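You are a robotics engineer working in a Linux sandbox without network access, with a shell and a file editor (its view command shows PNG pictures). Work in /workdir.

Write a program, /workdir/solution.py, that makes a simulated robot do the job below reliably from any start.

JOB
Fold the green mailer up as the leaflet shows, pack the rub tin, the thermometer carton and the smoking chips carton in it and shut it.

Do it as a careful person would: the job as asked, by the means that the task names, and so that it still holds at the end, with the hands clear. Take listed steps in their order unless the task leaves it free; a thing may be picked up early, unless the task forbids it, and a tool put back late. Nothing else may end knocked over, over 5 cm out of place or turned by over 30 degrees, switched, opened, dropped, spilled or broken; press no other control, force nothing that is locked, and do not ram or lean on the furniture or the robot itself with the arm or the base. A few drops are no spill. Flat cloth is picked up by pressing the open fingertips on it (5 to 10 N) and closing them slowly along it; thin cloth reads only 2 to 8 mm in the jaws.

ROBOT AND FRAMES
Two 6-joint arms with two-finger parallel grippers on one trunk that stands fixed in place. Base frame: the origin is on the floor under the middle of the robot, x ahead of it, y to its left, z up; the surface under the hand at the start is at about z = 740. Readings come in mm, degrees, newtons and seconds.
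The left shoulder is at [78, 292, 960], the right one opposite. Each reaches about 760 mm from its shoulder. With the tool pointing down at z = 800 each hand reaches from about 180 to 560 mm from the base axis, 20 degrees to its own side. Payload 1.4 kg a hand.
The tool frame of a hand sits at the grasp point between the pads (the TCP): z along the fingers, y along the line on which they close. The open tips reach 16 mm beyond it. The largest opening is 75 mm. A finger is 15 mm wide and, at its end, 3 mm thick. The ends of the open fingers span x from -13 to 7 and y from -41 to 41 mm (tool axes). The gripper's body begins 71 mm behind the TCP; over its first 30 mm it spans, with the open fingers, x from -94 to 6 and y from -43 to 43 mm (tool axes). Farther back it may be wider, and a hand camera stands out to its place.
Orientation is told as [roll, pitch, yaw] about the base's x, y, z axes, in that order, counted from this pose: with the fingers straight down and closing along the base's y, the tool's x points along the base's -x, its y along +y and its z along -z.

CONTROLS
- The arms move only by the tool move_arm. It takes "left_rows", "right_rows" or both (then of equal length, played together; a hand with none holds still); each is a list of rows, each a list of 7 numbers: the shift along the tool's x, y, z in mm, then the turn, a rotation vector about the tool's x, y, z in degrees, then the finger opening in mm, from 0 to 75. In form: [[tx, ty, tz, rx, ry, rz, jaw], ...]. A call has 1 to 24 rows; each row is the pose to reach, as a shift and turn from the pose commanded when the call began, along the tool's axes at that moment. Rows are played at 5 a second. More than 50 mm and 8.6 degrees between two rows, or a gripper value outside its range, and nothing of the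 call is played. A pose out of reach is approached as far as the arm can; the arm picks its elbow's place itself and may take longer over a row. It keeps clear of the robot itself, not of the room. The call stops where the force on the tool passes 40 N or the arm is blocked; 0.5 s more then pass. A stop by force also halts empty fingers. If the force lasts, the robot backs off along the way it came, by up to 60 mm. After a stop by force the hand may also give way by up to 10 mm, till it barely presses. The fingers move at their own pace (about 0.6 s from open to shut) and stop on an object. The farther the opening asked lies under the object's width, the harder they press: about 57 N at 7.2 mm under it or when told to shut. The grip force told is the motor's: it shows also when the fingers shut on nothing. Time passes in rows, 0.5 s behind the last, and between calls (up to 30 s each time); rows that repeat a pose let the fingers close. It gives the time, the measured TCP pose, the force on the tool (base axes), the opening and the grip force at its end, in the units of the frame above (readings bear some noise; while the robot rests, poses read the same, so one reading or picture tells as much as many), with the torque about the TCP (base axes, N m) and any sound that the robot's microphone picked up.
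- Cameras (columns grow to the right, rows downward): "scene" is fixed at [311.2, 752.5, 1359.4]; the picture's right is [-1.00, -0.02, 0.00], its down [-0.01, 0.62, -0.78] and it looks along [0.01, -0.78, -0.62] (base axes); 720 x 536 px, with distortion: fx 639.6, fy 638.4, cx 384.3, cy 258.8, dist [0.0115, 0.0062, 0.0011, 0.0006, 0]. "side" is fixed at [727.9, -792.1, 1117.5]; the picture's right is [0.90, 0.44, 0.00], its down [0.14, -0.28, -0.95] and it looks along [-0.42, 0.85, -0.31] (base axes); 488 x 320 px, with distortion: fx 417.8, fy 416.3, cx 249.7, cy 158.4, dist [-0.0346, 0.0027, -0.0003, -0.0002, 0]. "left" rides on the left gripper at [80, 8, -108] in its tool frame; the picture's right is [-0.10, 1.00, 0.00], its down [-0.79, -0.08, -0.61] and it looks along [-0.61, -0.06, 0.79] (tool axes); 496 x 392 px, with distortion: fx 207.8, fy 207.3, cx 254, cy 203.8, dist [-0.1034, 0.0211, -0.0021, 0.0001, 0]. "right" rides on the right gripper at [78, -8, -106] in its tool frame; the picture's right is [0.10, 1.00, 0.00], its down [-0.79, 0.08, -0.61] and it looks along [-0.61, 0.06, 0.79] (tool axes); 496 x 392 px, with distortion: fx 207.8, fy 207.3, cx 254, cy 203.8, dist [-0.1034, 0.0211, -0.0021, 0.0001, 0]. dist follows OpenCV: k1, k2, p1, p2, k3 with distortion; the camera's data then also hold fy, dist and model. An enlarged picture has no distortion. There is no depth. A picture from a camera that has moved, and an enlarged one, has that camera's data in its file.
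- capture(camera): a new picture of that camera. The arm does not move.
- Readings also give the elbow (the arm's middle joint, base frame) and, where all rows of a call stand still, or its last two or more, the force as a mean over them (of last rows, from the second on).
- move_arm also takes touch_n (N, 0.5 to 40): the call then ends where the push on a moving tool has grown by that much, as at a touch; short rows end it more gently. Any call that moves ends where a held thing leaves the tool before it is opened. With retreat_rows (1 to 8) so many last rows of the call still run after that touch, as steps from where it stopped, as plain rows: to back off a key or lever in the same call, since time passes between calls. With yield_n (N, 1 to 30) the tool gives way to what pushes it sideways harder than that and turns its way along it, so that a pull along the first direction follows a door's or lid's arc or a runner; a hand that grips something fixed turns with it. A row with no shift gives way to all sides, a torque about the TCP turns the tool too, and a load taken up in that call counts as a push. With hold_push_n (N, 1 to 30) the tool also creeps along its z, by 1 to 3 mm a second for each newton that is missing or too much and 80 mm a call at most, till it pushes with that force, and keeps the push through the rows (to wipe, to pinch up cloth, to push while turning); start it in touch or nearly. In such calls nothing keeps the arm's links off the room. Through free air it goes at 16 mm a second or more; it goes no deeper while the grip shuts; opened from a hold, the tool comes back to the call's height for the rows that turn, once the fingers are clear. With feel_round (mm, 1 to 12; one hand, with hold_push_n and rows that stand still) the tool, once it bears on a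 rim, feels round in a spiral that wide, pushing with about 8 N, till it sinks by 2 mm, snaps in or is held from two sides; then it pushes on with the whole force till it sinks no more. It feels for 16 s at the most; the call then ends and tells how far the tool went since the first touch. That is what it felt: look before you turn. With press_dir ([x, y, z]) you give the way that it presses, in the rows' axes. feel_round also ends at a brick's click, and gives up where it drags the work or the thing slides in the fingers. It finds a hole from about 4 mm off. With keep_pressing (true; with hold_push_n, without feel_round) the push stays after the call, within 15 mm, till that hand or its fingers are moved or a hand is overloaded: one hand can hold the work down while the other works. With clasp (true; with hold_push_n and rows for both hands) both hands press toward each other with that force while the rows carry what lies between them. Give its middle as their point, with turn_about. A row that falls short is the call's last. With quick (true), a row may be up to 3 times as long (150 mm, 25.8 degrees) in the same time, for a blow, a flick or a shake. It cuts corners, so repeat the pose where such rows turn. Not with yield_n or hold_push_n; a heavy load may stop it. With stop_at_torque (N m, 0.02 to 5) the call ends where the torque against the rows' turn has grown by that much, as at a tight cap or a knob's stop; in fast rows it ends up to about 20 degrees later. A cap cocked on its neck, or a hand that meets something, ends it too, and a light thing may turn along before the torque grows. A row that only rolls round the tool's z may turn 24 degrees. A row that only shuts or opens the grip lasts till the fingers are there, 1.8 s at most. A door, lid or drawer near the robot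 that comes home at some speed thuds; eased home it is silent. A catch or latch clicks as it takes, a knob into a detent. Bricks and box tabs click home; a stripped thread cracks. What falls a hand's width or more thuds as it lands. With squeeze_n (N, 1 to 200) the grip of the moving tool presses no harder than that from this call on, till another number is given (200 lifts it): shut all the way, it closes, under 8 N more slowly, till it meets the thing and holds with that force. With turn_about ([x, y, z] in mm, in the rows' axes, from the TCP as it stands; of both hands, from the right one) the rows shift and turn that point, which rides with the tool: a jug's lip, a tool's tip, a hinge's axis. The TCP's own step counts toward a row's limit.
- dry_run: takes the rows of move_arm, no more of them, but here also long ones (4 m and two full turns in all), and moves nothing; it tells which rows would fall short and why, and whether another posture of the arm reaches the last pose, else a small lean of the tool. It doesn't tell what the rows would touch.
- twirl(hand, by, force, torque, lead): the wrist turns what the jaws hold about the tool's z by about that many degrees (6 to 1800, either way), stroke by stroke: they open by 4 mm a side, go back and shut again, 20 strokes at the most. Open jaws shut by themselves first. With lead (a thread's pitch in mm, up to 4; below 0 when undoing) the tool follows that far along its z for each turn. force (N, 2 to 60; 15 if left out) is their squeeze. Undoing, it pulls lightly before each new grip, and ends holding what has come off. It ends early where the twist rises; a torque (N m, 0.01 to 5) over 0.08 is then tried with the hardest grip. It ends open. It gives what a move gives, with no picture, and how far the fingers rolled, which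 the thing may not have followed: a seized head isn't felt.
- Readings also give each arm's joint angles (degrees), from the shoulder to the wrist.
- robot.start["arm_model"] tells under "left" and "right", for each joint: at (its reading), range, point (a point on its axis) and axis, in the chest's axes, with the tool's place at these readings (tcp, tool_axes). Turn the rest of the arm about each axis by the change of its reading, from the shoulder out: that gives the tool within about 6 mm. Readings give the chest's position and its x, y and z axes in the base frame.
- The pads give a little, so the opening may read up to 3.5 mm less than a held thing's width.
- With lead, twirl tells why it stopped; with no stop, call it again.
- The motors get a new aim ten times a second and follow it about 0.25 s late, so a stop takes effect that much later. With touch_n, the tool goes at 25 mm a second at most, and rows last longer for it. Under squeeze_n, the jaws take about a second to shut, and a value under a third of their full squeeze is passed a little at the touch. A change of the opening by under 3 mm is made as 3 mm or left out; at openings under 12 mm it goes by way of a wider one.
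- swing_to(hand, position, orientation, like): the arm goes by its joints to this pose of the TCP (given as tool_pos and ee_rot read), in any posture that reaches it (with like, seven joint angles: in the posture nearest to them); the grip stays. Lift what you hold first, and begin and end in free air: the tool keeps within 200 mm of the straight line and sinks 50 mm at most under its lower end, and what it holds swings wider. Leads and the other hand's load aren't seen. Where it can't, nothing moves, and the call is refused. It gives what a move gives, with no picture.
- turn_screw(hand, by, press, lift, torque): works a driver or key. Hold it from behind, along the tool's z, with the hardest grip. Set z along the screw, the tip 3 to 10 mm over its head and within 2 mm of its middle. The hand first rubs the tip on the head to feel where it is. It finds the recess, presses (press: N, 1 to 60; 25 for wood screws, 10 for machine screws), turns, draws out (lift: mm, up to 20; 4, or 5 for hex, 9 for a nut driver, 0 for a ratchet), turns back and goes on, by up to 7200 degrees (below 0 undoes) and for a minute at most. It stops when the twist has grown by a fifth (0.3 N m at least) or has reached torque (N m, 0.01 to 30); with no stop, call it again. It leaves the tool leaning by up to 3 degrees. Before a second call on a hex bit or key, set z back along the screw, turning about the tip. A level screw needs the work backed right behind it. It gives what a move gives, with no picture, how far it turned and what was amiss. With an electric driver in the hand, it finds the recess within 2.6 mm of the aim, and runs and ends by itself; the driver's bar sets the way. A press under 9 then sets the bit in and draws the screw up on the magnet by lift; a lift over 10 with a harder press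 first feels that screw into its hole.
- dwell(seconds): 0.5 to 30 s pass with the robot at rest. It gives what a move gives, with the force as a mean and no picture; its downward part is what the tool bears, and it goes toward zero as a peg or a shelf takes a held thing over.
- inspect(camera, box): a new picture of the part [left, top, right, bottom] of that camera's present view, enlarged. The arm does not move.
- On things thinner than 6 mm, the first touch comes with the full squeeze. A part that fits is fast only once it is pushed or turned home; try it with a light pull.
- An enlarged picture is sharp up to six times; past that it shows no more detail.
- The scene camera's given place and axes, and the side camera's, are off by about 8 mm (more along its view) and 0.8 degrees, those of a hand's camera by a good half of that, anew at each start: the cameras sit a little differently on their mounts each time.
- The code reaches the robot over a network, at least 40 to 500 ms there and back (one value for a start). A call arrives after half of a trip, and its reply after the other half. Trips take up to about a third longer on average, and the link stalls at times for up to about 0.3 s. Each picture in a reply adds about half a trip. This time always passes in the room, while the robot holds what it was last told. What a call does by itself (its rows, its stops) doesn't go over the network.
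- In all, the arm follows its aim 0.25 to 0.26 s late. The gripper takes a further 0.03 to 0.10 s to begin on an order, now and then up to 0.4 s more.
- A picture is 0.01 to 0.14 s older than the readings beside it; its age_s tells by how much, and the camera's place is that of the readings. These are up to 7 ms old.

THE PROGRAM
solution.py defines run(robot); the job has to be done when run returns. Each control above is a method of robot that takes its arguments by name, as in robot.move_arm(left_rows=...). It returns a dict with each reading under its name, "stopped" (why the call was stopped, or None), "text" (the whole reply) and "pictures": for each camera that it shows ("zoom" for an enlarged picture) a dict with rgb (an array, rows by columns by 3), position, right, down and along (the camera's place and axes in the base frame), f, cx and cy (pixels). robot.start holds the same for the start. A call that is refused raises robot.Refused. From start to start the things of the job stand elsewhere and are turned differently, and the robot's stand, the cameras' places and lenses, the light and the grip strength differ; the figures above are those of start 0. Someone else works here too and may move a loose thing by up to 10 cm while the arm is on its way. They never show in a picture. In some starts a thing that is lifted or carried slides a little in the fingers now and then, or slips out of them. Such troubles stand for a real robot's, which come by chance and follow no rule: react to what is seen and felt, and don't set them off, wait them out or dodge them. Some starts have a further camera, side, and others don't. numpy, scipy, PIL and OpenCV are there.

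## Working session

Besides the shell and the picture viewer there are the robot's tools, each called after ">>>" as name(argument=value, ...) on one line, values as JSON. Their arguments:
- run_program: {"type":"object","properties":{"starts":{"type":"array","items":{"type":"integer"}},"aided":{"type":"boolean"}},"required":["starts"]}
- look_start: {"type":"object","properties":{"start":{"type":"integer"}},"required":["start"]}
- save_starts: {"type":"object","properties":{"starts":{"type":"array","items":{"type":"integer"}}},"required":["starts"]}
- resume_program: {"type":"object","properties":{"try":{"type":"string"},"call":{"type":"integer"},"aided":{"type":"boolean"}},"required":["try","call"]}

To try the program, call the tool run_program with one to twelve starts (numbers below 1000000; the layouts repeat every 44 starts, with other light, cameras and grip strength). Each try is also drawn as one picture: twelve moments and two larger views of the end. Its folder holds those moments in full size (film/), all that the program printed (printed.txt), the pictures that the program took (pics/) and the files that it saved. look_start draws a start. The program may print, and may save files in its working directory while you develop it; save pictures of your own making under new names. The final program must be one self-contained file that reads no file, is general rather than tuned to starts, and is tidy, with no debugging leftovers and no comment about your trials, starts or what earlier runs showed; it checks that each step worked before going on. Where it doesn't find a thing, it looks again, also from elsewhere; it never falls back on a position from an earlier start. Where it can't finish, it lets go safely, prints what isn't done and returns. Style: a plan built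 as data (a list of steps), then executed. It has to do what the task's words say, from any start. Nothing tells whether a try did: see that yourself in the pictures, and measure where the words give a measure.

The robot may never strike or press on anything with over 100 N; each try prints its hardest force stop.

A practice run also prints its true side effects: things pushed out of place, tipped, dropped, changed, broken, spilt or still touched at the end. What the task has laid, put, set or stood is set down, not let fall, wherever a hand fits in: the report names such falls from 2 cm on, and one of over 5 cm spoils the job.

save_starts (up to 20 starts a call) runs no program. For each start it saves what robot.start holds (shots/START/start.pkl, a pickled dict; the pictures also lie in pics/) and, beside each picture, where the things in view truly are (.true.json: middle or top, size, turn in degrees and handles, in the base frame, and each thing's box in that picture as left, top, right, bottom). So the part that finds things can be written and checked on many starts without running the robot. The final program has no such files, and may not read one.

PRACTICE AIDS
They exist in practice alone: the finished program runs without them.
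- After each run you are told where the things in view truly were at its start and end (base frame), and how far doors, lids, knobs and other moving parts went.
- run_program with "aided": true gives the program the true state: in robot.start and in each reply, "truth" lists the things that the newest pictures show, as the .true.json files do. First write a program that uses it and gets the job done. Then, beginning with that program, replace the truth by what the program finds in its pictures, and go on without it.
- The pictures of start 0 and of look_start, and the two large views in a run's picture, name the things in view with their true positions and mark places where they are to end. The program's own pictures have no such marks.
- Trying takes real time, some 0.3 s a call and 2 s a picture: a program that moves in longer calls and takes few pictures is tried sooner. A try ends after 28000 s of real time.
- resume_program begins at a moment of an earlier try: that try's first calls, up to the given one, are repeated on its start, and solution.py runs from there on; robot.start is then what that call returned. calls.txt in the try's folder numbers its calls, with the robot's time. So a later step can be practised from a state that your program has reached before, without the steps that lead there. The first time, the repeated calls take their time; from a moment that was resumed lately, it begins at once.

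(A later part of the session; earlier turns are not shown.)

```bash
cd /workdir && ls exp runs | head -120
```

```text
exp:
base.py
cal.py
e1.py
e10.py
e11.py
e12.py
e13.py
e14.py
e15.py
e16.py
e17.py
e18.py
e18a.py
e18b.py
e19.py
e19a.py
e2.py
e20.py
e20a.py
e3.py
e4.py
e5.py
e6.py
e7.py
e8.py
e9.py
fit.py
kin.py
model.py
ops.py
rig.py
s17.py
s18.py
s19.py
s20.py
vis.py

runs:
004_start26
005_start6
006_start16
006_start60
007_start6
008_start16
009_start16
010_start16
011_start16
012_start0
012_start11
013_start60
014_start16
015_start16
016_start16
017_start16
018_start16
019_start16
020_start16
021_start16
022_start16
023_start16
024_start16
025_start16
026_start16
027_start16
028_start16
029_start16
030_start16
031_start16
```

```bash
cd /workdir && cat exp/rig.py
```

```text
LOG=open('log.txt','a')
def log(*a): print(*a,file=LOG,flush=True)
TIP=np.array([0.5,0,16.]); PT=np.array([6.5,0,16.])
def cs(a): return np.cos(np.radians(a)),np.sin(np.radians(a))
def hand(p,az,tilt,xaz,pt=TIP):
    R=rot([-np.sin(np.radians(az)),np.cos(np.radians(az)),0],-tilt)@rot('z',xaz)@R0
    return pose(np.array(p,float)-R@np.array(pt,float),R)
def lean(p,ax,ay,xaz,pt=PT,last='x'):
    """fingers lean by ax toward +X and by ay toward +Y; the turn about the axis `last` is made last."""
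    a,b=rot('x',ay),rot('y',-ax); R=(a@b if last=='x' else b@a)@rot('z',xaz)@R0
    return pose(np.array(p,float)-R@np.array(pt,float),R)
def shifted(T,d): return pose(T[:3,3]+d,T[:3,:3])
class Way:
    def __init__(s,T,F=None,pt=TIP,jaw=None,M=0): s.T,s.F,s.pt,s.jaw,s.M=T,F,pt,jaw,M
def things(r):
    th=r.get('truth',[]); th=th['things'] if isinstance(th,dict) else th
    return {t['name']:t for t in th}
def short(n): return ''.join(w[0] for w in n.split()[2:])
class Rig:
    def __init__(s,robot,state):
        s.r=robot; s.last=robot.start; s.dp={h:np.zeros(3) for h in SG}; s.A={}; s.TA={}; s.goal={}; s.k=0
        s.__dict__.update({k:(dict((h,np.array(x) if np.ndim(x) else x) for h,x in v.items()) if isinstance(v,dict) else np.array(v)) for k,v in state.items()})
        s.B[2,3]=740; s.bias={h:np.zeros(3) for h in SG}
    def save(s,name):
        st={k:({h:np.array(x).tolist() for h,x in v.items()} if isinstance(v,dict) else v.tolist()) for k,v in s.__dict__.items() if k in('off','X','B','cmd','jaw','dp','A','TA')}
        open(name+'.state','w').write('STATE='+repr(st)+'\n'); log('SAVED',name,'t',s.last.get('time'))
    def true(s,h): return shifted(fk(h,joints(s.last,h)+s.off[h]),s.dp[h])
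    def now(s,h): return np.linalg.inv(s.B)@s.true(h)
    def here(s,h,pt=TIP): return (s.now(h)@np.r_[pt,1])[:3]
    def aim(s,h,w):
        T=shifted(s.B@shifted(w.T,s.bias[h]),-s.dp[h]); q=ik(h,T)
        if q is None: raise RuntimeError(f'{h} out of reach {T[:3,3]}')
        if w.F is not None:
            P=T[:3,3]+T[:3,:3]@w.pt; F=s.B[:3,:3]@np.array(w.F,float)
            q=q+np.degrees(np.array([np.cross(a,P-p)@F/1000+a[2]*w.M for p,a in fk(h,q,True)[1]])/[75,75,75,12,10,9])
        q=q-s.off[h]
        if (q<LIM[:,0]+1).any() or (q>LIM[:,1]-1).any(): raise RuntimeError(f'{h} limit {T[:3,3]} {q}')
        return fk(h,q)
    def to(s,left=None,right=None,step=35,turn=7.5,jaw=None,hold=0,**kw):
        paths={}; s.goal=getattr(s,'goal',{})
        for h,ws in (('left',left),('right',right)):
            if ws is None: continue
            A=s.cmd[h]; j=s.jaw[h] if jaw is None else jaw; out=[]
            for w in (ws if isinstance(ws,list) else [ws]):
                w=w if isinstance(w,Way) else Way(w); T=s.aim(h,w); j1=j if w.jaw is None else w.jaw; s.goal[h]=w.T
                k=max(1,int(np.ceil(max(np.linalg.norm(A[:3,3]-T[:3,3])/step,np.linalg.norm(rv(A[:3,:3].T@T[:3,:3]))/turn))))
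                out+=[(interp(A,T,(i+1)/k),j+(j1-j)*(i+1)/k) for i in range(k)]; A,j=T,j1
            paths[h]=out
        n=max(map(len,paths.values()))+hold
        for p in paths.values(): p+=[p[-1]]*(n-len(p))
        for i in range(0,n,24):
            a={}
            for h,p in paths.items():
                inv=np.linalg.inv(s.cmd[h]); a[h+'_rows']=[[*map(float,(inv@T)[:3,3]),*map(float,rv((inv@T)[:3,:3])),float(j)] for T,j in p[i:i+24]]
            s.last=s.r.move_arm(**a,**kw); cut=s.last['stopped'] or [l for l in s.last['text'].split('\n') if 'out of reach' in l]
            for l in s.last['text'].split('\n'):
                if any(t in l for t in('click','thud','sound','heard')): log('   >>',l[:150])
            for h,p in paths.items(): s.cmd[h],s.jaw[h]=p[i:i+24][-1]
            if cut:
                log('STOP',cut)
                for h in paths: s.cmd[h]=read_pose(s.last,h)
                break
        return s.last
    def exact(s,h,T,pt=TIP,tol=1.,axes=(1,1,1),jaw=None):
        s.bias[h]=np.zeros(3)
        for k in range(4):
            s.to(**{h:T},hold=2,jaw=jaw); e=(s.here(h,pt)-(T@np.r_[pt,1])[:3])*axes
            if np.linalg.norm(e)<tol: break
            if k<3: s.bias[h]=np.clip(s.bias[h]-e*(1 if k==0 else .7),[-12,-12,-5],12)
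        log('  exact',k,e,s.bias[h]); s.bias[h]=np.zeros(3)
    def rel(s,h,pt=TIP):
        p=s.here(h,pt); F=np.array(s.last.get(h+'_mean force',s.last[h+'_wrist_force']))@s.B[:3,:3]; G=getattr(s,'goal',{}).get(h,s.now(h))
        i=lambda v:','.join(str(int(round(x))) for x in v); return f"{h[0]} {i(p)} e {i(p-(G@np.r_[pt,1])[:3])} F {i(F)} w{s.last[h+'_width']:.0f}"
    def truth(s,r):
        o=''
        for n,t in things(r).items():
            if n=='green mailer': o=f"M{[int(v) for v in t['centre']]} y{t['yaw']:.0f} t{t['tilt']}"+o
            elif 'now' in t:
                s.TA[short(n)]=t['now']
                if abs(t['now'])>1.5: o+=f" {short(n)}={t['now']:.0f}"
        return o
    def pic(s,*a,**k): pass
    def ang(s,cam='scene'): return s.truth(s.r.capture(camera=cam))
    def look(s,*cams,pt=TIP,slack=(6,2),**free):
        vs=[]; tr=[]
        for c in cams:
            r=s.r.capture(camera=c); p=r['pictures'][c]; s.last=r if 'left_joint angles' in r else s.last; tr.append(s.truth(r))
            vs.append(View(p,s.true(c)@s.X[c],(s.true(c)@np.r_[pt,1])[:3]) if c in SG else View(p,camT(p),s.B[:3,3],(10,1)))
        f=fit_model(vs,s.B,s.A,free,slack,(20,12,6,3,1.5,.8))
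        log('  look',cams,f['n'],f['of'],'dB',f['B'][:2,3]-s.B[:2,3],round(rv(s.B[:3,:3].T@f['B'][:3,:3])[2],1),' '.join(f"{n}={f['ang'][n]:.0f}~{f['sd'][n]:.0f}" for n in free),*[(D@np.r_[v.pivot,1])[:3]-v.pivot for D,v in zip(f['D'],vs)],'|',max(tr,key=len))
        if f['n']>80:
            s.B,s.A=f['B'],f['ang']
            for c,D,v in zip(cams,f['D'],vs):
                if c in SG: s.dp[c]=s.dp[c]+(D@np.r_[v.pivot,1])[:3]-v.pivot
        return f
def press(b,h,H,P=24,jaw=0,top=60,z=5,pt=PT):
    b.to(**{h:H(top)},jaw=jaw); b.to(**{h:H(z+4)},hold=1); b.to(**{h:Way(H(z),[0,0,-4],pt)},step=4); b.to(**{h:Way(H(z),[0,0,-P],pt)},step=10,hold=1); log('  press',b.rel(h,pt))
def lift(b,h,up=50,d=(0,0)):
    T=b.goal.get(h,b.now(h)); b.to(**{h:shifted(T,[0,0,8])},step=12); b.to(**{h:shifted(T,[*d,up])})
def pinch(b,h,E,az,xaz,upto,gap=1.5,P=24,S=7,**free):
    u=np.r_[cs(az),0]; sg=np.sign(np.r_[cs(xaz+90),0]@u)
    OU=np.array([.5,37.5*sg,16]); IN=np.array([.5,-39*sg,16]); p=np.r_[E,0]+gap*u
    O=lambda z: hand([p[0],p[1],z],az,-4,xaz,OU)
    b.to(**{h:O(45)},jaw=75); b.to(**{h:O(14)},hold=3); b.look(h,pt=OU,**free)
    b.exact(h,O(8),OU,axes=(1,1,0))
    q=p-76.3*u
    I=lambda t,f: Way(hand([q[0],q[1],5.5],az,t,xaz,IN),[0,0,-f],IN)
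    b.to(**{h:[I(-4,0),I(-4,4)]},hold=1,step=4); log('  down',b.rel(h,IN),b.here(h,OU))
    b.to(**{h:I(-3,P)},hold=1,step=10)
    b.to(**{h:I(-3,P)},hold=1,jaw=45,squeeze_n=S)
    b.to(**{h:[I(t,P) for t in np.arange(3,upto+1,3)]},hold=1,turn=4); log('  pinch',b.rel(h,IN),b.ang(h))
    b.to(**{h:I(upto,6)},jaw=75,hold=1)
def W(a,r=195,x=52):
    c,s=cs(a); az=np.interp(a,[13,90,170],[155,165,178]); tilt=np.interp(a,[13,90,130,170],[60,60,45,30]); xaz=np.interp(a,[13,70,130,170],[75,90,150,178])
    T=hand([0,0,0],az,tilt,xaz); k=T[:3,2]@[0,-s,c]; d=6+max(0,-k)/abs(T[0,2])*22
    return hand([x,51.5+r*c+d*s,max(7,1.5+r*s-d*c)],az,tilt,xaz)
def FW(a,ft=3.4,fr=None,out=0,x=20):
    c,s=cs(a); er=np.array([0,-c,s]); n=np.array([0,s,c]); k=np.clip((a-65)/15,0,1)
    C=np.array([3,-3.8,11+6*k]); fr=np.interp(a,[15,60],[2.5,0]) if fr is None else fr
    return Way(lean(np.array([x,-51.5,1.5])+(71.5-8*k+out)*er-1.5*n,-28,np.interp(a,[10,90],[22,15]),180,C),ft*n-fr*er,C)
def hold(b,h,x=215,P=26):
    sg=SG[h]; press(b,h,lambda z: lean([-sg*x,0,z],33*sg,0,90-90*sg),P=P,jaw=66)
def support(R,n,jaw=0):
    d=n@R; return np.array([.5+6*np.tanh(3*d[0]),(3.3+jaw/2)*np.tanh(3*d[1]),17.5])
def mirror(w):
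    M=np.diag([-1.,1,1]); N=np.diag([1.,-1,1])
    return Way(pose(M@w.T[:3,3],M@w.T[:3,:3]@N),None if w.F is None else M@np.array(w.F,float),N@w.pt,w.jaw)
def side(h,w):
    if isinstance(w,list): return [side(h,x) for x in w]
    w=w if isinstance(w,Way) else Way(w); return w if h=='right' else mirror(w)
def key(t,K): K=np.array(K,float); return [np.interp(t,K[:,0],K[:,i]) for i in range(1,K.shape[1])]
def poke(p,n,o,f=0,gap=0):
    R=hand([0,0,0],*o)[:3,:3]; pt=support(R,n); return Way(pose(p-gap*n-R@pt,R),f*n,pt)
def EAR(sy,a,f=2.5,gap=0,r=37,z=22,up=0):
    c,s=cs(a); e=np.array([c,-sy*s,0]); n=np.array([-s,-sy*c,0])
    o=key(a,[(0,120,32,18),(70,150,26,18),(140,180,24,18)] if sy<0 else [(0,183,63,100),(70,165,57,75),(140,150,60,60)])
    return poke(np.array([90,sy*53,z+up])+r*e-1.5*n,n,o,f,gap)
def bear(b,h,sy,f=14):
    p=b.here(h,PT); y=(p[1]-sy*51.5)*sy; r=np.hypot(y,p[2]-1.5); a0=np.degrees(np.arctan2(p[2]-1.5,y)); T=b.now(h); ws=[]
    for t in (.2,.4,.6,.8,1):
        c,s=cs(a0+(148-a0)*t); n=np.array([0,-sy*s,c]); d=n*[1,.7,1]; d/=np.linalg.norm(d)
        ws.append(Way(shifted(T,np.array([p[0],sy*(51.5+r*c),1.5+r*s])-p),(3+(f-3)*t)*d,PT))
    b.to(**{h:ws},hold=2,step=8); log('  bear',b.rel(h,PT),b.ang(h))
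    b.to(**{h:b.now(h)},step=10)
ROLL=[(0,5,4,49,60,0,0),(1,16,12,49,58,0,0),(2,35,15,49,52,5,0),(3,60,15,48,42,12,0),(4,86,17,48,32,20,40),(5,90,52,48,24,26,72),(6,90,92,48,17,28,0),(7,90,120,48,10,28,0),(8,90,145,48,4,28,0),(9,90,165,48,0,28,0),(10,90,180,48,0,28,0)]
def strip_point(al,be,r):
    u=lambda a: np.array([cs(a)[0],0,cs(a)[1]]); e=u(al+be); n=u(al+be+90)
    return np.array([93.2,0,1.5])+71.1*u(al)+7*u(al+be/3)+r*e-1.5*n,e,n
def SW(t,f=1,y=0):
    al,be,r,tilt,ay,jaw=key(t,ROLL); p,e,n=strip_point(al,be,r); p[1]=y
    p=p-max(0,69.3-r)*np.tan(np.radians(max(0,90-tilt-al-be)))*n
    if t>5: jaw=min(72,(95+np.interp(t,[5,6,8,10],[30,8,2,0])-p[0])/cs(tilt)[0])
    R=lean([0,0,0],-tilt,ay,90,last='y')[:3,:3]; pt=np.array([np.interp(t,[1,4],[.5,5]),jaw/2+1.7+1.7*np.tanh(3*n@R[:,1]),17.5])
    F=np.interp(t,[3,5],[1.6,2.5])*n+np.interp(t,[2,3,5,6,8],[-1.5,0,0,1,0])*e if t<=6 else np.array([np.interp(t,[6,8],[-1,0]),0,-3.5])
    return Way(pose(p-R@pt,R),F*f,pt,jaw)
def under(b,h,o):
    U=lambda x,z: side(h,lean([x,0,z],-60,0,90,TIP,last='y')); T=b.goal[o]; c=np.array([-93.*SG[o]*1.,0,0])
    def tipped(a): R=rot('y',-a*SG[o]); return pose(c-R@c,R)@T
    b.to(**{o:[T,tipped(4.5),tipped(9)]},step=8); b.to(**{h:[U(275,90),U(265,12)]},jaw=0,hold=1,squeeze_n=40); log('tipped',b.ang(h)); b.pic(az=-90,el=8,at=(90,0,80),fov=450)
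    b.to(**{h:U(220,9)},hold=1,step=15); b.to(**{o:[tipped(4.5),T,Way(T,[0,0,-18])]},step=8,hold=1)
def follow(b,h):
    T=b.true(h); T0,B0=b.ref; p,p0=[(X@np.r_[PT,1])[:3] for X in (T,T0)]; R=rot('z',1.15*rv(T[:3,:3]@T0[:3,:3].T)[2])
    b.B=pose(np.r_[(p+R@(B0[:3,3]-p0))[:2],740],R@B0[:3,:3])
def on(A,n,x,y,z=0):
    F=frames(A)[n]; return (F@[x,y,z,1])[:3],F[:3,2]
def go(b,h,w,**k): return b.to(**{h:side(h,w)},**k)
def clamp(b,h,P=18,x=50,z=48,tilt=30):
    def H(a,up=0,f=0):
        p,_=on({'fw':a},'fw',x,-50-z,1.5); return Way(lean(p+[0,0,up],-tilt,90-a,180,TIP,'x'),[0,0,-f])
    a=b.A['fw']; go(b,h,H(a,60),jaw=40); go(b,h,H(a),hold=1); go(b,h,H(a),jaw=0,squeeze_n=25,hold=3); go(b,h,[H(90),H(90,0,P)],step=6,hold=1); b.A['fw']=90
def unclamp(b,h,up=60):
    T=b.goal.get(h,b.now(h)); b.to(**{h:T},step=8); b.to(**{h:T},jaw=30,hold=2); b.to(**{h:shifted(T,[0,0,up])})

def EA(sy,a,wall,f=2.3,gap=0,r=38,up=0):
    n='rbe' if sy>0 else 'rfe'; p,n=on({PANELS[n][0]:wall,n:a},n,90+r,sy*(51.5+np.interp(a,[0,60,140],[14,13,16] if sy>0 else [18,18,18])))
    return poke(p+[0,0,up],n,key(a,[(0,178,58,100),(70,165,57,80),(170,130,56,48)] if sy>0 else [(0,120,32,18),(70,150,26,18),(170,200,20,18)]),f,gap)
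def ear(b,h,sy,top=168):
    w=b.A['bw' if sy>0 else 'fw']; W=lambda a: np.interp(a,[0,60],[w,max(w,88)])
    go(b,h,[hand([200,20,90],165,45,85),EA(1,0,w,0,22,r=80,up=10)] if sy>0 else [hand([170,-50,100],150,25,30),EA(-1,0,w,0,22,up=45)],jaw=0); go(b,h,EA(sy,0,w,0,22),hold=1)
    go(b,h,[EA(sy,t,W(t),np.interp(t,[100,150],[2.3,3])) for t in np.linspace(0,top,17)],step=10,hold=1); log('ear',b.ang(h)); b.pic(az=-20,el=50)
    go(b,h,[EA(sy,t,W(t),0) for t in np.linspace(top,70,7)],step=15); go(b,h,hand([160,5,40],165,55,80) if sy>0 else EA(-1,62,w,0,3,up=70))

def drag(b,h,goal,P=9,end=26):
    T=b.goal[h]; B0=b.B; D=np.linalg.inv(B0)@goal; p=(T@np.r_[PT,1])[:3]; v=(D@np.r_[p,1])[:3]-p; a=rv(D[:3,:3])[2]
    n=np.hypot(np.linalg.norm(v),np.radians(a)*60)+1e-6; F=.4*(P+1.5)*v/n+[0,0,-P]; M=.4*(P+3)*.06*np.radians(a)*60/n; k=int(max(2,np.linalg.norm(v)/12,abs(a)/3))
    at=lambda t: shifted(pose(p-rot('z',a*t)@p,rot('z',a*t))@T,v*t)
    b.to(**{h:[Way(T,[0,0,-P],PT)]+[Way(at(t),F,PT,M=M) for t in np.linspace(0,1,k+1)]+[Way(at(1),F,PT,M=M)]*2+[Way(at(1),[0,0,-P],PT),Way(at(1),[0,0,-end],PT)]},hold=1,step=15)
    b.B=goal; b.goal[h]=T
def place(x,y=0,yaw=-90): return pose([x,y,740],rot('z',yaw))
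```

```bash
cd /workdir && cat exp/e18b.py; echo -------; cat exp/e20a.py; echo ------; cat mkx.sh lg.sh; echo -----; cat exp/model.py
```

```text
MUTE=r'[LR](tip|mid).\|(fw|base|.iw)'
def park(b,h): go(b,h,lean([175,-30,135],-15,0,160),hold=3)
def ears(b):
    for h,o in (('right','left'),('left','right')):
        b.look(o,fw=5); clamp(b,o); log('clamp',b.rel(o)); b.look(h,bw=5,l=3)
        ear(b,h,1); ear(b,h,-1); park(b,h); b.A.update({h[0]+'fe':88,h[0]+'be':85}); b.look(h,bw=5)
        unclamp(b,o); park(b,o); b.A['fw']=86; b.save('ears'+h[0])
def roll(b,h,o):
    b.look(o,fw=5); clamp(b,o); under(b,h,o); b.save('under'+h[0]); t0=.3
    for t in (2,4,5,6,7,8,9,10):
        ws=side(h,[SW(x) for x in np.arange(t,t0,-1/3)[::-1]]); b.to(**{h:ws},step=14,hold=1); t0=t; log(t,b.rel(h,ws[-1].pt),b.ang(h))
        if t in(6,9): log(b.ang('scene'))
    b.to(**{h:ws[-1].T},jaw=0,hold=3); log(b.rel(h),b.ang(h))
    b.to(**{h:b.now(h)},jaw=40,hold=2); lift(b,h,90); park(b,h); log(b.ang(h),'|',b.ang('scene')); b.save('side'+h[0])
def rest(b):
    lift(b,'left',70); park(b,'left'); ears(b); roll(b,'right','left')
-------
def pinches(b):
    b.to(left=lean([-210,0,110],30,0,0),right=lean([130,-60,90],0,0,150))
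    pinch(b,'right',[108,-120],-90,180,36); b.to(right=[shifted(b.goal['right'],[5,10,25]),hand([150,0,70],0,0,180)],step=15); b.A['fw']=13
    b.look('left',fw=4); hold(b,'left'); drag(b,'left',place(400)); log(b.ang('right')); b.save('g')
    pinch(b,'right',[108,120],90,180,48,fw=3)
    b.to(right=[shifted(b.goal['right'],[5,-15,25]),hand([170,40,70],120,48,130)],step=15); b.A['bw']=13; b.save('h')
def walls(b):
    b.to(right=[hand([185,150,70],160,60,75),hand([125,245,50],155,60,75),W(6,x=105)],jaw=0,hold=2); b.look('right',bw=5); b.ref=b.true('left'),b.B
    b.to(right=[W(2.5,x=100),W(2.5,x=60)],step=12); log(b.ang('right'))
    for a0,a1 in ((7,50),(50,95),(95,130)): b.to(right=[W(t,x=np.interp(t,[10,40],[60,48])) for t in np.linspace(a0,a1,7)],step=20,hold=1); follow(b,'left'); log(b.rel('right'),b.B[:2,3],b.ang('right'))
    b.to(right=[W(a,r,x) for a,r,x in ((128,160,48),(130,125,45),(135,80,40))],step=15,hold=1); log(b.rel('right'),b.ang('right'))
    bear(b,'right',1,12)
    b.to(right=[W(t,90,45) for t in (140,125,110)]+[W(100,150),W(90),W(75)],step=25); b.to(right=W(75,x=175)); b.to(right=lean([170,-10,150],-15,0,170),hold=3); b.A['bw']=85
    b.look('right','scene',fw=3,bw=8,l=8,rbe=8,lbe=8)
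    drag(b,'left',place(405)); log(b.ang('right')); b.look('right','scene',fw=3,bw=3); b.save('i'); x=-10
    a0=b.A['fw']; w=FW(a0,out=8,x=x); b.to(right=[shifted(w.T,[40,0,90]),shifted(w.T,[0,0,20])],hold=2); b.look('right',fw=2,bw=3); a0=max(7,b.A['fw']); w=FW(a0,out=8,x=x)
    b.exact('right',w.T,w.pt); b.to(right=FW(a0,0,x=x),step=5,hold=1)
    for t0,t1 in ((a0,50),(50,130)): b.to(right=[FW(t,np.interp(t,[a0,a0+25,50,90],[1,4.5,4.5,3]),x=np.interp(t,[80,130],[x,-10])) for t in np.linspace(t0,t1,11)[1:]],step=10,hold=1); log(b.rel('right',PT),b.ang('right')); b.pic()
    bear(b,'right',-1,14)
    b.to(right=[FW(t,0,x=-10) for t in np.linspace(135,70,6)],step=15); b.to(right=lean([60,-85,120],-28,15,180)); b.to(right=lean([150,-10,130],-15,0,170),hold=3); b.A['fw']=85
    b.look('right','scene',fw=8,bw=8,l=8,rfe=8,lfe=8,rbe=8,lbe=8)
    b.save('k')
def run(robot):
    b=Rig(robot,STATE); pinches(b); walls(b); rest(b)
------
#!/bin/bash
# usage: mkx.sh statefile expfile
cd /workdir; ./mk.sh exp/base.py exp/kin.py exp/vis.py exp/model.py exp/fit.py exp/rig.py "$@" && python3 mock.py | tail -${N:-8}
#!/bin/bash
cd /workdir; d=$(ls -d runs/* | tail -1); echo $d
python3 - $d ${1:-200} <<'P'
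import sys,re
d=sys.argv[1]; calls=[l.split() for l in open(d+'/calls.txt')]
for l in open(d+'/log.txt'):
    l=re.sub(r'\[ +','[',re.sub(r'(?<=\S)  +',' ',l.rstrip()))
    if l.startswith('SAVED'):
        t=float(l.split()[-1]); c=[c[0] for c in calls if abs(float(c[1])-t)<.051]; l+=' call '+(c[-1] if c else '?')
    print(l[:int(sys.argv[2])])
P
-----
def _mir(P): return [(-x,y) for x,y in P[::-1]]
def _sym(P): return P+_mir(P)
# name: parent, hinge point, outward direction, outline in the flat blank
PANELS={'base':(None,None,None,_sym([(93.2,-51.5),(93.2,51.5)])),
 'fw':('base',(0,-51.5),(0,-1),_sym([(90,-123),(90,-51.5)])),
 'bw':('base',(0,51.5),(0,1),_sym([(90,51.5),(90,122.5)])),
 'l':('bw',(0,122.5),(0,1),_sym([(82,122.5),(82,222.2)])),
 'tf':('l',(0,222.2),(0,1),_sym([(77.7,222.2),(77.2,268.4),(75.7,276),(71.4,282.7),(65,287),(57.3,288.6)]))}
for _s,_n in ((1,'r'),(-1,'l')):
    for _k,_par,_x,_P in (('fe','fw',90,[(90,-121.3),(112.6,-119.6),(137.5,-105.5),(137.5,-59),(133.8,-55.1),(90,-55.1)]),
      ('be','bw',90,[(90,55.1),(133.8,55.1),(137.5,59),(137.5,105.5),(112.6,119.6),(90,121.3)]),
      ('lw','l',82,[(82,125.2),(96.7,128.4),(110.4,134.8),(127.8,148.7),(144.2,168.8),(144.2,194.8),(82,217.3)]),
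      ('ow','base',93.2,[(93.2,-53),(164.3,-53),(164.3,53),(93.2,53)]),
      ('wt',_n+'ow',164.3,[(164.3,-49.2),(171.2,-49),(171.2,49),(164.3,49.2)]),
      ('iw',_n+'wt',171.2,[(171.2,-49),(240.5,-45.9),(240.5,45.9),(171.2,49)])):
        PANELS[_n+_k]=(_par,(_s*_x,0),(_s,0),_P if _s>0 else _mir(_P))
def frames(ang):
    F={'base':np.eye(4)}
    for n,(par,p,u,_) in PANELS.items():
        if par:
            R=rotm(np.array([u[1],-u[0],0.]),ang.get(n,0)); c=np.array([*p,1.5]); F[n]=F[par]@pose(c-R@c,R)
    return F
```

```bash
cd /workdir && ./mkx.sh runs/008_start16/a.state exp/e20.py; cat loc.py; wc -l sim.py
```

```text
mock ok
# usage: loc.py START exp/eN.py [key=value...]   START = real state file (flat blank) or loc/NAME snapshot
import sys,time,re; from sim import *
def setup(start,exp,seed=None,quiet=False,**P):
    G={}; os.chdir('/workdir/loc')
    for f in ('base','kin','vis','model','fit','rig'): exec(compile(open(f'/workdir/exp/{f}.py').read(),f,'exec'),G)
    if start.endswith('.state'):
        exec(open('/workdir/'+start).read(),G); st=G['STATE']; sim=Sim({h:np.array(v) for h,v in st['off'].items()},**P); B=np.array(st['B']); B[2,3]=740; sim.place(B,st.get('A',{}),st['cmd'],st['jaw'])
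    elif start.startswith('new:'):
        A=eval('dict('+start[4:]+')'); B=pose([A.pop('x',392),A.pop('y',5),740],rot('z',A.pop('yaw',-90))); cmd={h:G['hand']([330,230*SG[h],900],0,10,-20*SG[h]) for h in SG}; jaw={h:0. for h in SG}
        G['STATE']=dict(B=B,A={k:np.ravel(v)[0] for k,v in A.items()},cmd=cmd,jaw=jaw,off={h:np.zeros(6) for h in SG}); sim=Sim(**P); sim.place(B,A,cmd,jaw); sim.run(1.); sim.touched()
    else:
        G['STATE'],b=pickle.load(open(f'/workdir/loc/{start}.pkl','rb')); sim=Sim(**P); sim.load(b)
    rng=np.random.default_rng(seed); noise=0 if seed is None else 1; sim.lines=[]
    def log(*a):
        l=re.sub(r'\[ +','[',re.sub(r'(?<=\S)  +',' ',' '.join(map(str,a))))
        if l.startswith((' exact','  exact','  down','  press')): return
        c=sim.touched(G.get('MUTE','^$')); l+=(' {'+c+'}' if c else ''); sim.lines.append(l)
        if not quiet: print(l)
    def look(s,*cams,pt=None,slack=None,**free):
        B=sim.body('base'); s.B=pose([*(B[:2,3]+noise*rng.normal(size=2)*1.2),740],rot('z',np.degrees(np.arctan2(B[1,0],B[0,0]))+noise*rng.normal()*.5)); A=sim.angles()
        s.A.update({n:A[n]+noise*rng.normal()*1.5 for n in free}); s.last=sim.reply()
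    def save(s,name):
        st={k:({h:np.array(x).tolist() for h,x in v.items()} if isinstance(v,dict) else v.tolist()) for k,v in s.__dict__.items() if k in('off','X','B','cmd','jaw','dp','A','TA')}
        if seed is None: pickle.dump((st,sim.dump()),open(f'/workdir/loc/{name}.pkl','wb'))
        log('SAVED',name,round(sim.d.time),s.ang())
    shown={}
    def ang(s,cam=None):
        A=sim.angles(); B=sim.body('base'); A.update(x=B[0,3],y=B[1,3],yaw=np.degrees(np.arctan2(B[1,0],B[0,0])),tilt=np.degrees(np.arccos(min(1,B[2,2]))))
        o=[n for n in A if abs(A[n]-shown.get(n,0))>1.5]; shown.update({n:A[n] for n in o}); return ' '.join(f'{n}={A[n]:.0f}' for n in o)
    G['Rig'].ang=ang
    G['STATE']['dp']={h:[0,0,0] for h in SG}; G['log']=log; G['Rig'].look=look; G['Rig'].save=save; G['Rig'].pic=lambda s,*a,**k: None if quiet else sim.view(*a,**k); G['sim']=sim
    exec(compile(open('/workdir/'+exp).read(),exp,'exec'),G); return sim,G
if __name__=='__main__':
    sim,G=setup(sys.argv[1],sys.argv[2],**{a.split('=')[0]:eval(a.split('=')[1]) for a in sys.argv[3:]}); t=time.time()
    try: G['run'](sim)
    except RuntimeError as e: print('ERR',e)
    print('real',round(time.time()-t),'sim',round(sim.d.time))
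    if sim.film: sim.sheet()
148 sim.py
```

>>> resume_program(try="008_start16", call=12, aided=true)

```text
start 16: the program ran to its end; ended at 278 s after 160 calls; force stops 0; side effects: gift mailer front is still touched; picture: runs/032_start16/film.png
truly, at the start (base frame, mm): green mailer middle [384.0, 6.0, 741.0], turned -92.0 degrees; rub tin middle [377.0, 312.0, 748.0], turned 58.0 degrees; green mailer inside top [388.0, 6.0, 743.0], turned -92.0 degrees; thermometer carton middle [599.0, -280.0, 748.0], turned 98.0 degrees; smoking chips carton middle [612.0, 310.0, 748.0], turned -140.0 degrees; green mailer left wall top middle [391.0, 174.0, 741.0], turned to -0.0 degrees (shut 90.0, open 0.0); green mailer left outer wall middle [389.0, 135.0, 741.0], turned to -0.0 degrees (shut 90.0, open 0.0); green mailer left inner wall middle [393.0, 212.0, 741.0], turned to -0.0 degrees (shut 90.0, open 0.0); green mailer left front ear middle [303.0, 123.0, 741.0], turned to -0.0 degrees (shut 90.0, open 0.0); green mailer right front ear middle [294.0, -103.0, 741.0], turned to -0.0 degrees (shut 90.0, open 0.0); green mailer left back ear middle [474.0, 116.0, 741.0], turned to 0.0 degrees (shut 90.0, open 0.0); green mailer front wall middle [297.0, 10.0, 741.0], turned to 0.0 degrees (shut 90.0, open 0.0); green mailer right outer wall middle [379.0, -122.0, 741.0], turned to -0.0 degrees (shut 90.0, open 0.0); green mailer right wall top middle [377.0, -161.0, 741.0], turned to -0.0 degrees (shut 90.0, open 0.0); green mailer back wall middle [471.0, 3.0, 741.0], turned to -0.0 degrees (shut 90.0, open 0.0); green mailer right inner wall middle [376.0, -199.0, 741.0], turned to -0.0 degrees (shut 90.0, open 0.0)
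truly, at the end (base frame, mm): green mailer middle [401.0, 5.0, 742.0], turned -90.0 degrees; rub tin middle [377.0, 312.0, 748.0], turned 58.0 degrees; green mailer inside top [405.0, 5.0, 743.0], turned -90.0 degrees; thermometer carton middle [599.0, -280.0, 748.0], turned 98.0 degrees; smoking chips carton middle [612.0, 310.0, 748.0], turned -140.0 degrees; green mailer left front ear middle [372.0, 97.0, 776.0], turned to 85.3 degrees (shut 90.0, open 0.0); green mailer front wall middle [349.0, 5.0, 777.0], turned to 89.6 degrees (shut 90.0, open 0.0); green mailer right inner wall middle [401.0, -103.0, 820.0], turned to 63.7 degrees (shut 90.0, open 0.0); green mailer right wall top middle [401.0, -134.0, 800.0], turned to 37.4 degrees (shut 90.0, open 0.0); green mailer left outer wall middle [401.0, 134.0, 742.0], turned to 0.6 degrees (shut 90.0, open 0.0); green mailer left back ear middle [455.0, 103.0, 782.0], turned to 70.9 degrees (shut 90.0, open 0.0); green mailer left wall top middle [401.0, 173.0, 742.0], turned to -0.3 degrees (shut 90.0, open 0.0); green mailer right outer wall middle [401.0, -111.0, 769.0], turned to 50.4 degrees (shut 90.0, open 0.0); green mailer back wall middle [473.0, 5.0, 770.0], turned to 54.1 degrees (shut 90.0, open 0.0); green mailer right front ear middle [372.0, -86.0, 776.0], turned to 85.9 degrees (shut 90.0, open 0.0); green mailer right back ear middle [454.0, -87.0, 782.0], turned to 84.2 degrees (shut 90.0, open 0.0)
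truly, parts that move: green mailer left wall top turns from 90 (shut) to 0 (open) degrees: -0 at the start, -0.4 to 1.9 on the way, -0.3 at the end; green mailer left outer wall turns from 90 (shut) to 0 (open) degrees: -0 at the start, -1.8 to 8.5 on the way, 0.6 at the end; green mailer left inner wall turns from 90 (shut) to 0 (open) degrees: -0 at the start, -0 to 1.7 on the way, 0.3 at the end; green mailer left front ear turns from 90 (shut) to 0 (open) degrees: -0 at the start, -12 to 161 on the way, 85.3 at the end; green mailer right front ear turns from 90 (shut) to 0 (open) degrees: -0 at the start, -12 to 159.5 on the way, 85.9 at the end; green mailer left back ear turns from 90 (shut) to 0 (open) degrees: 0 at the start, -18.4 to 136.4 on the way, 70.9 at the end; green mailer front wall turns from 90 (shut) to 0 (open) degrees: 0 at the start, 0 to 142.6 on the way, 89.6 at the end; green mailer right outer wall turns from 90 (shut) to 0 (open) degrees: -0 at the start, -0 to 90.3 on the way, 50.4 at the end
```

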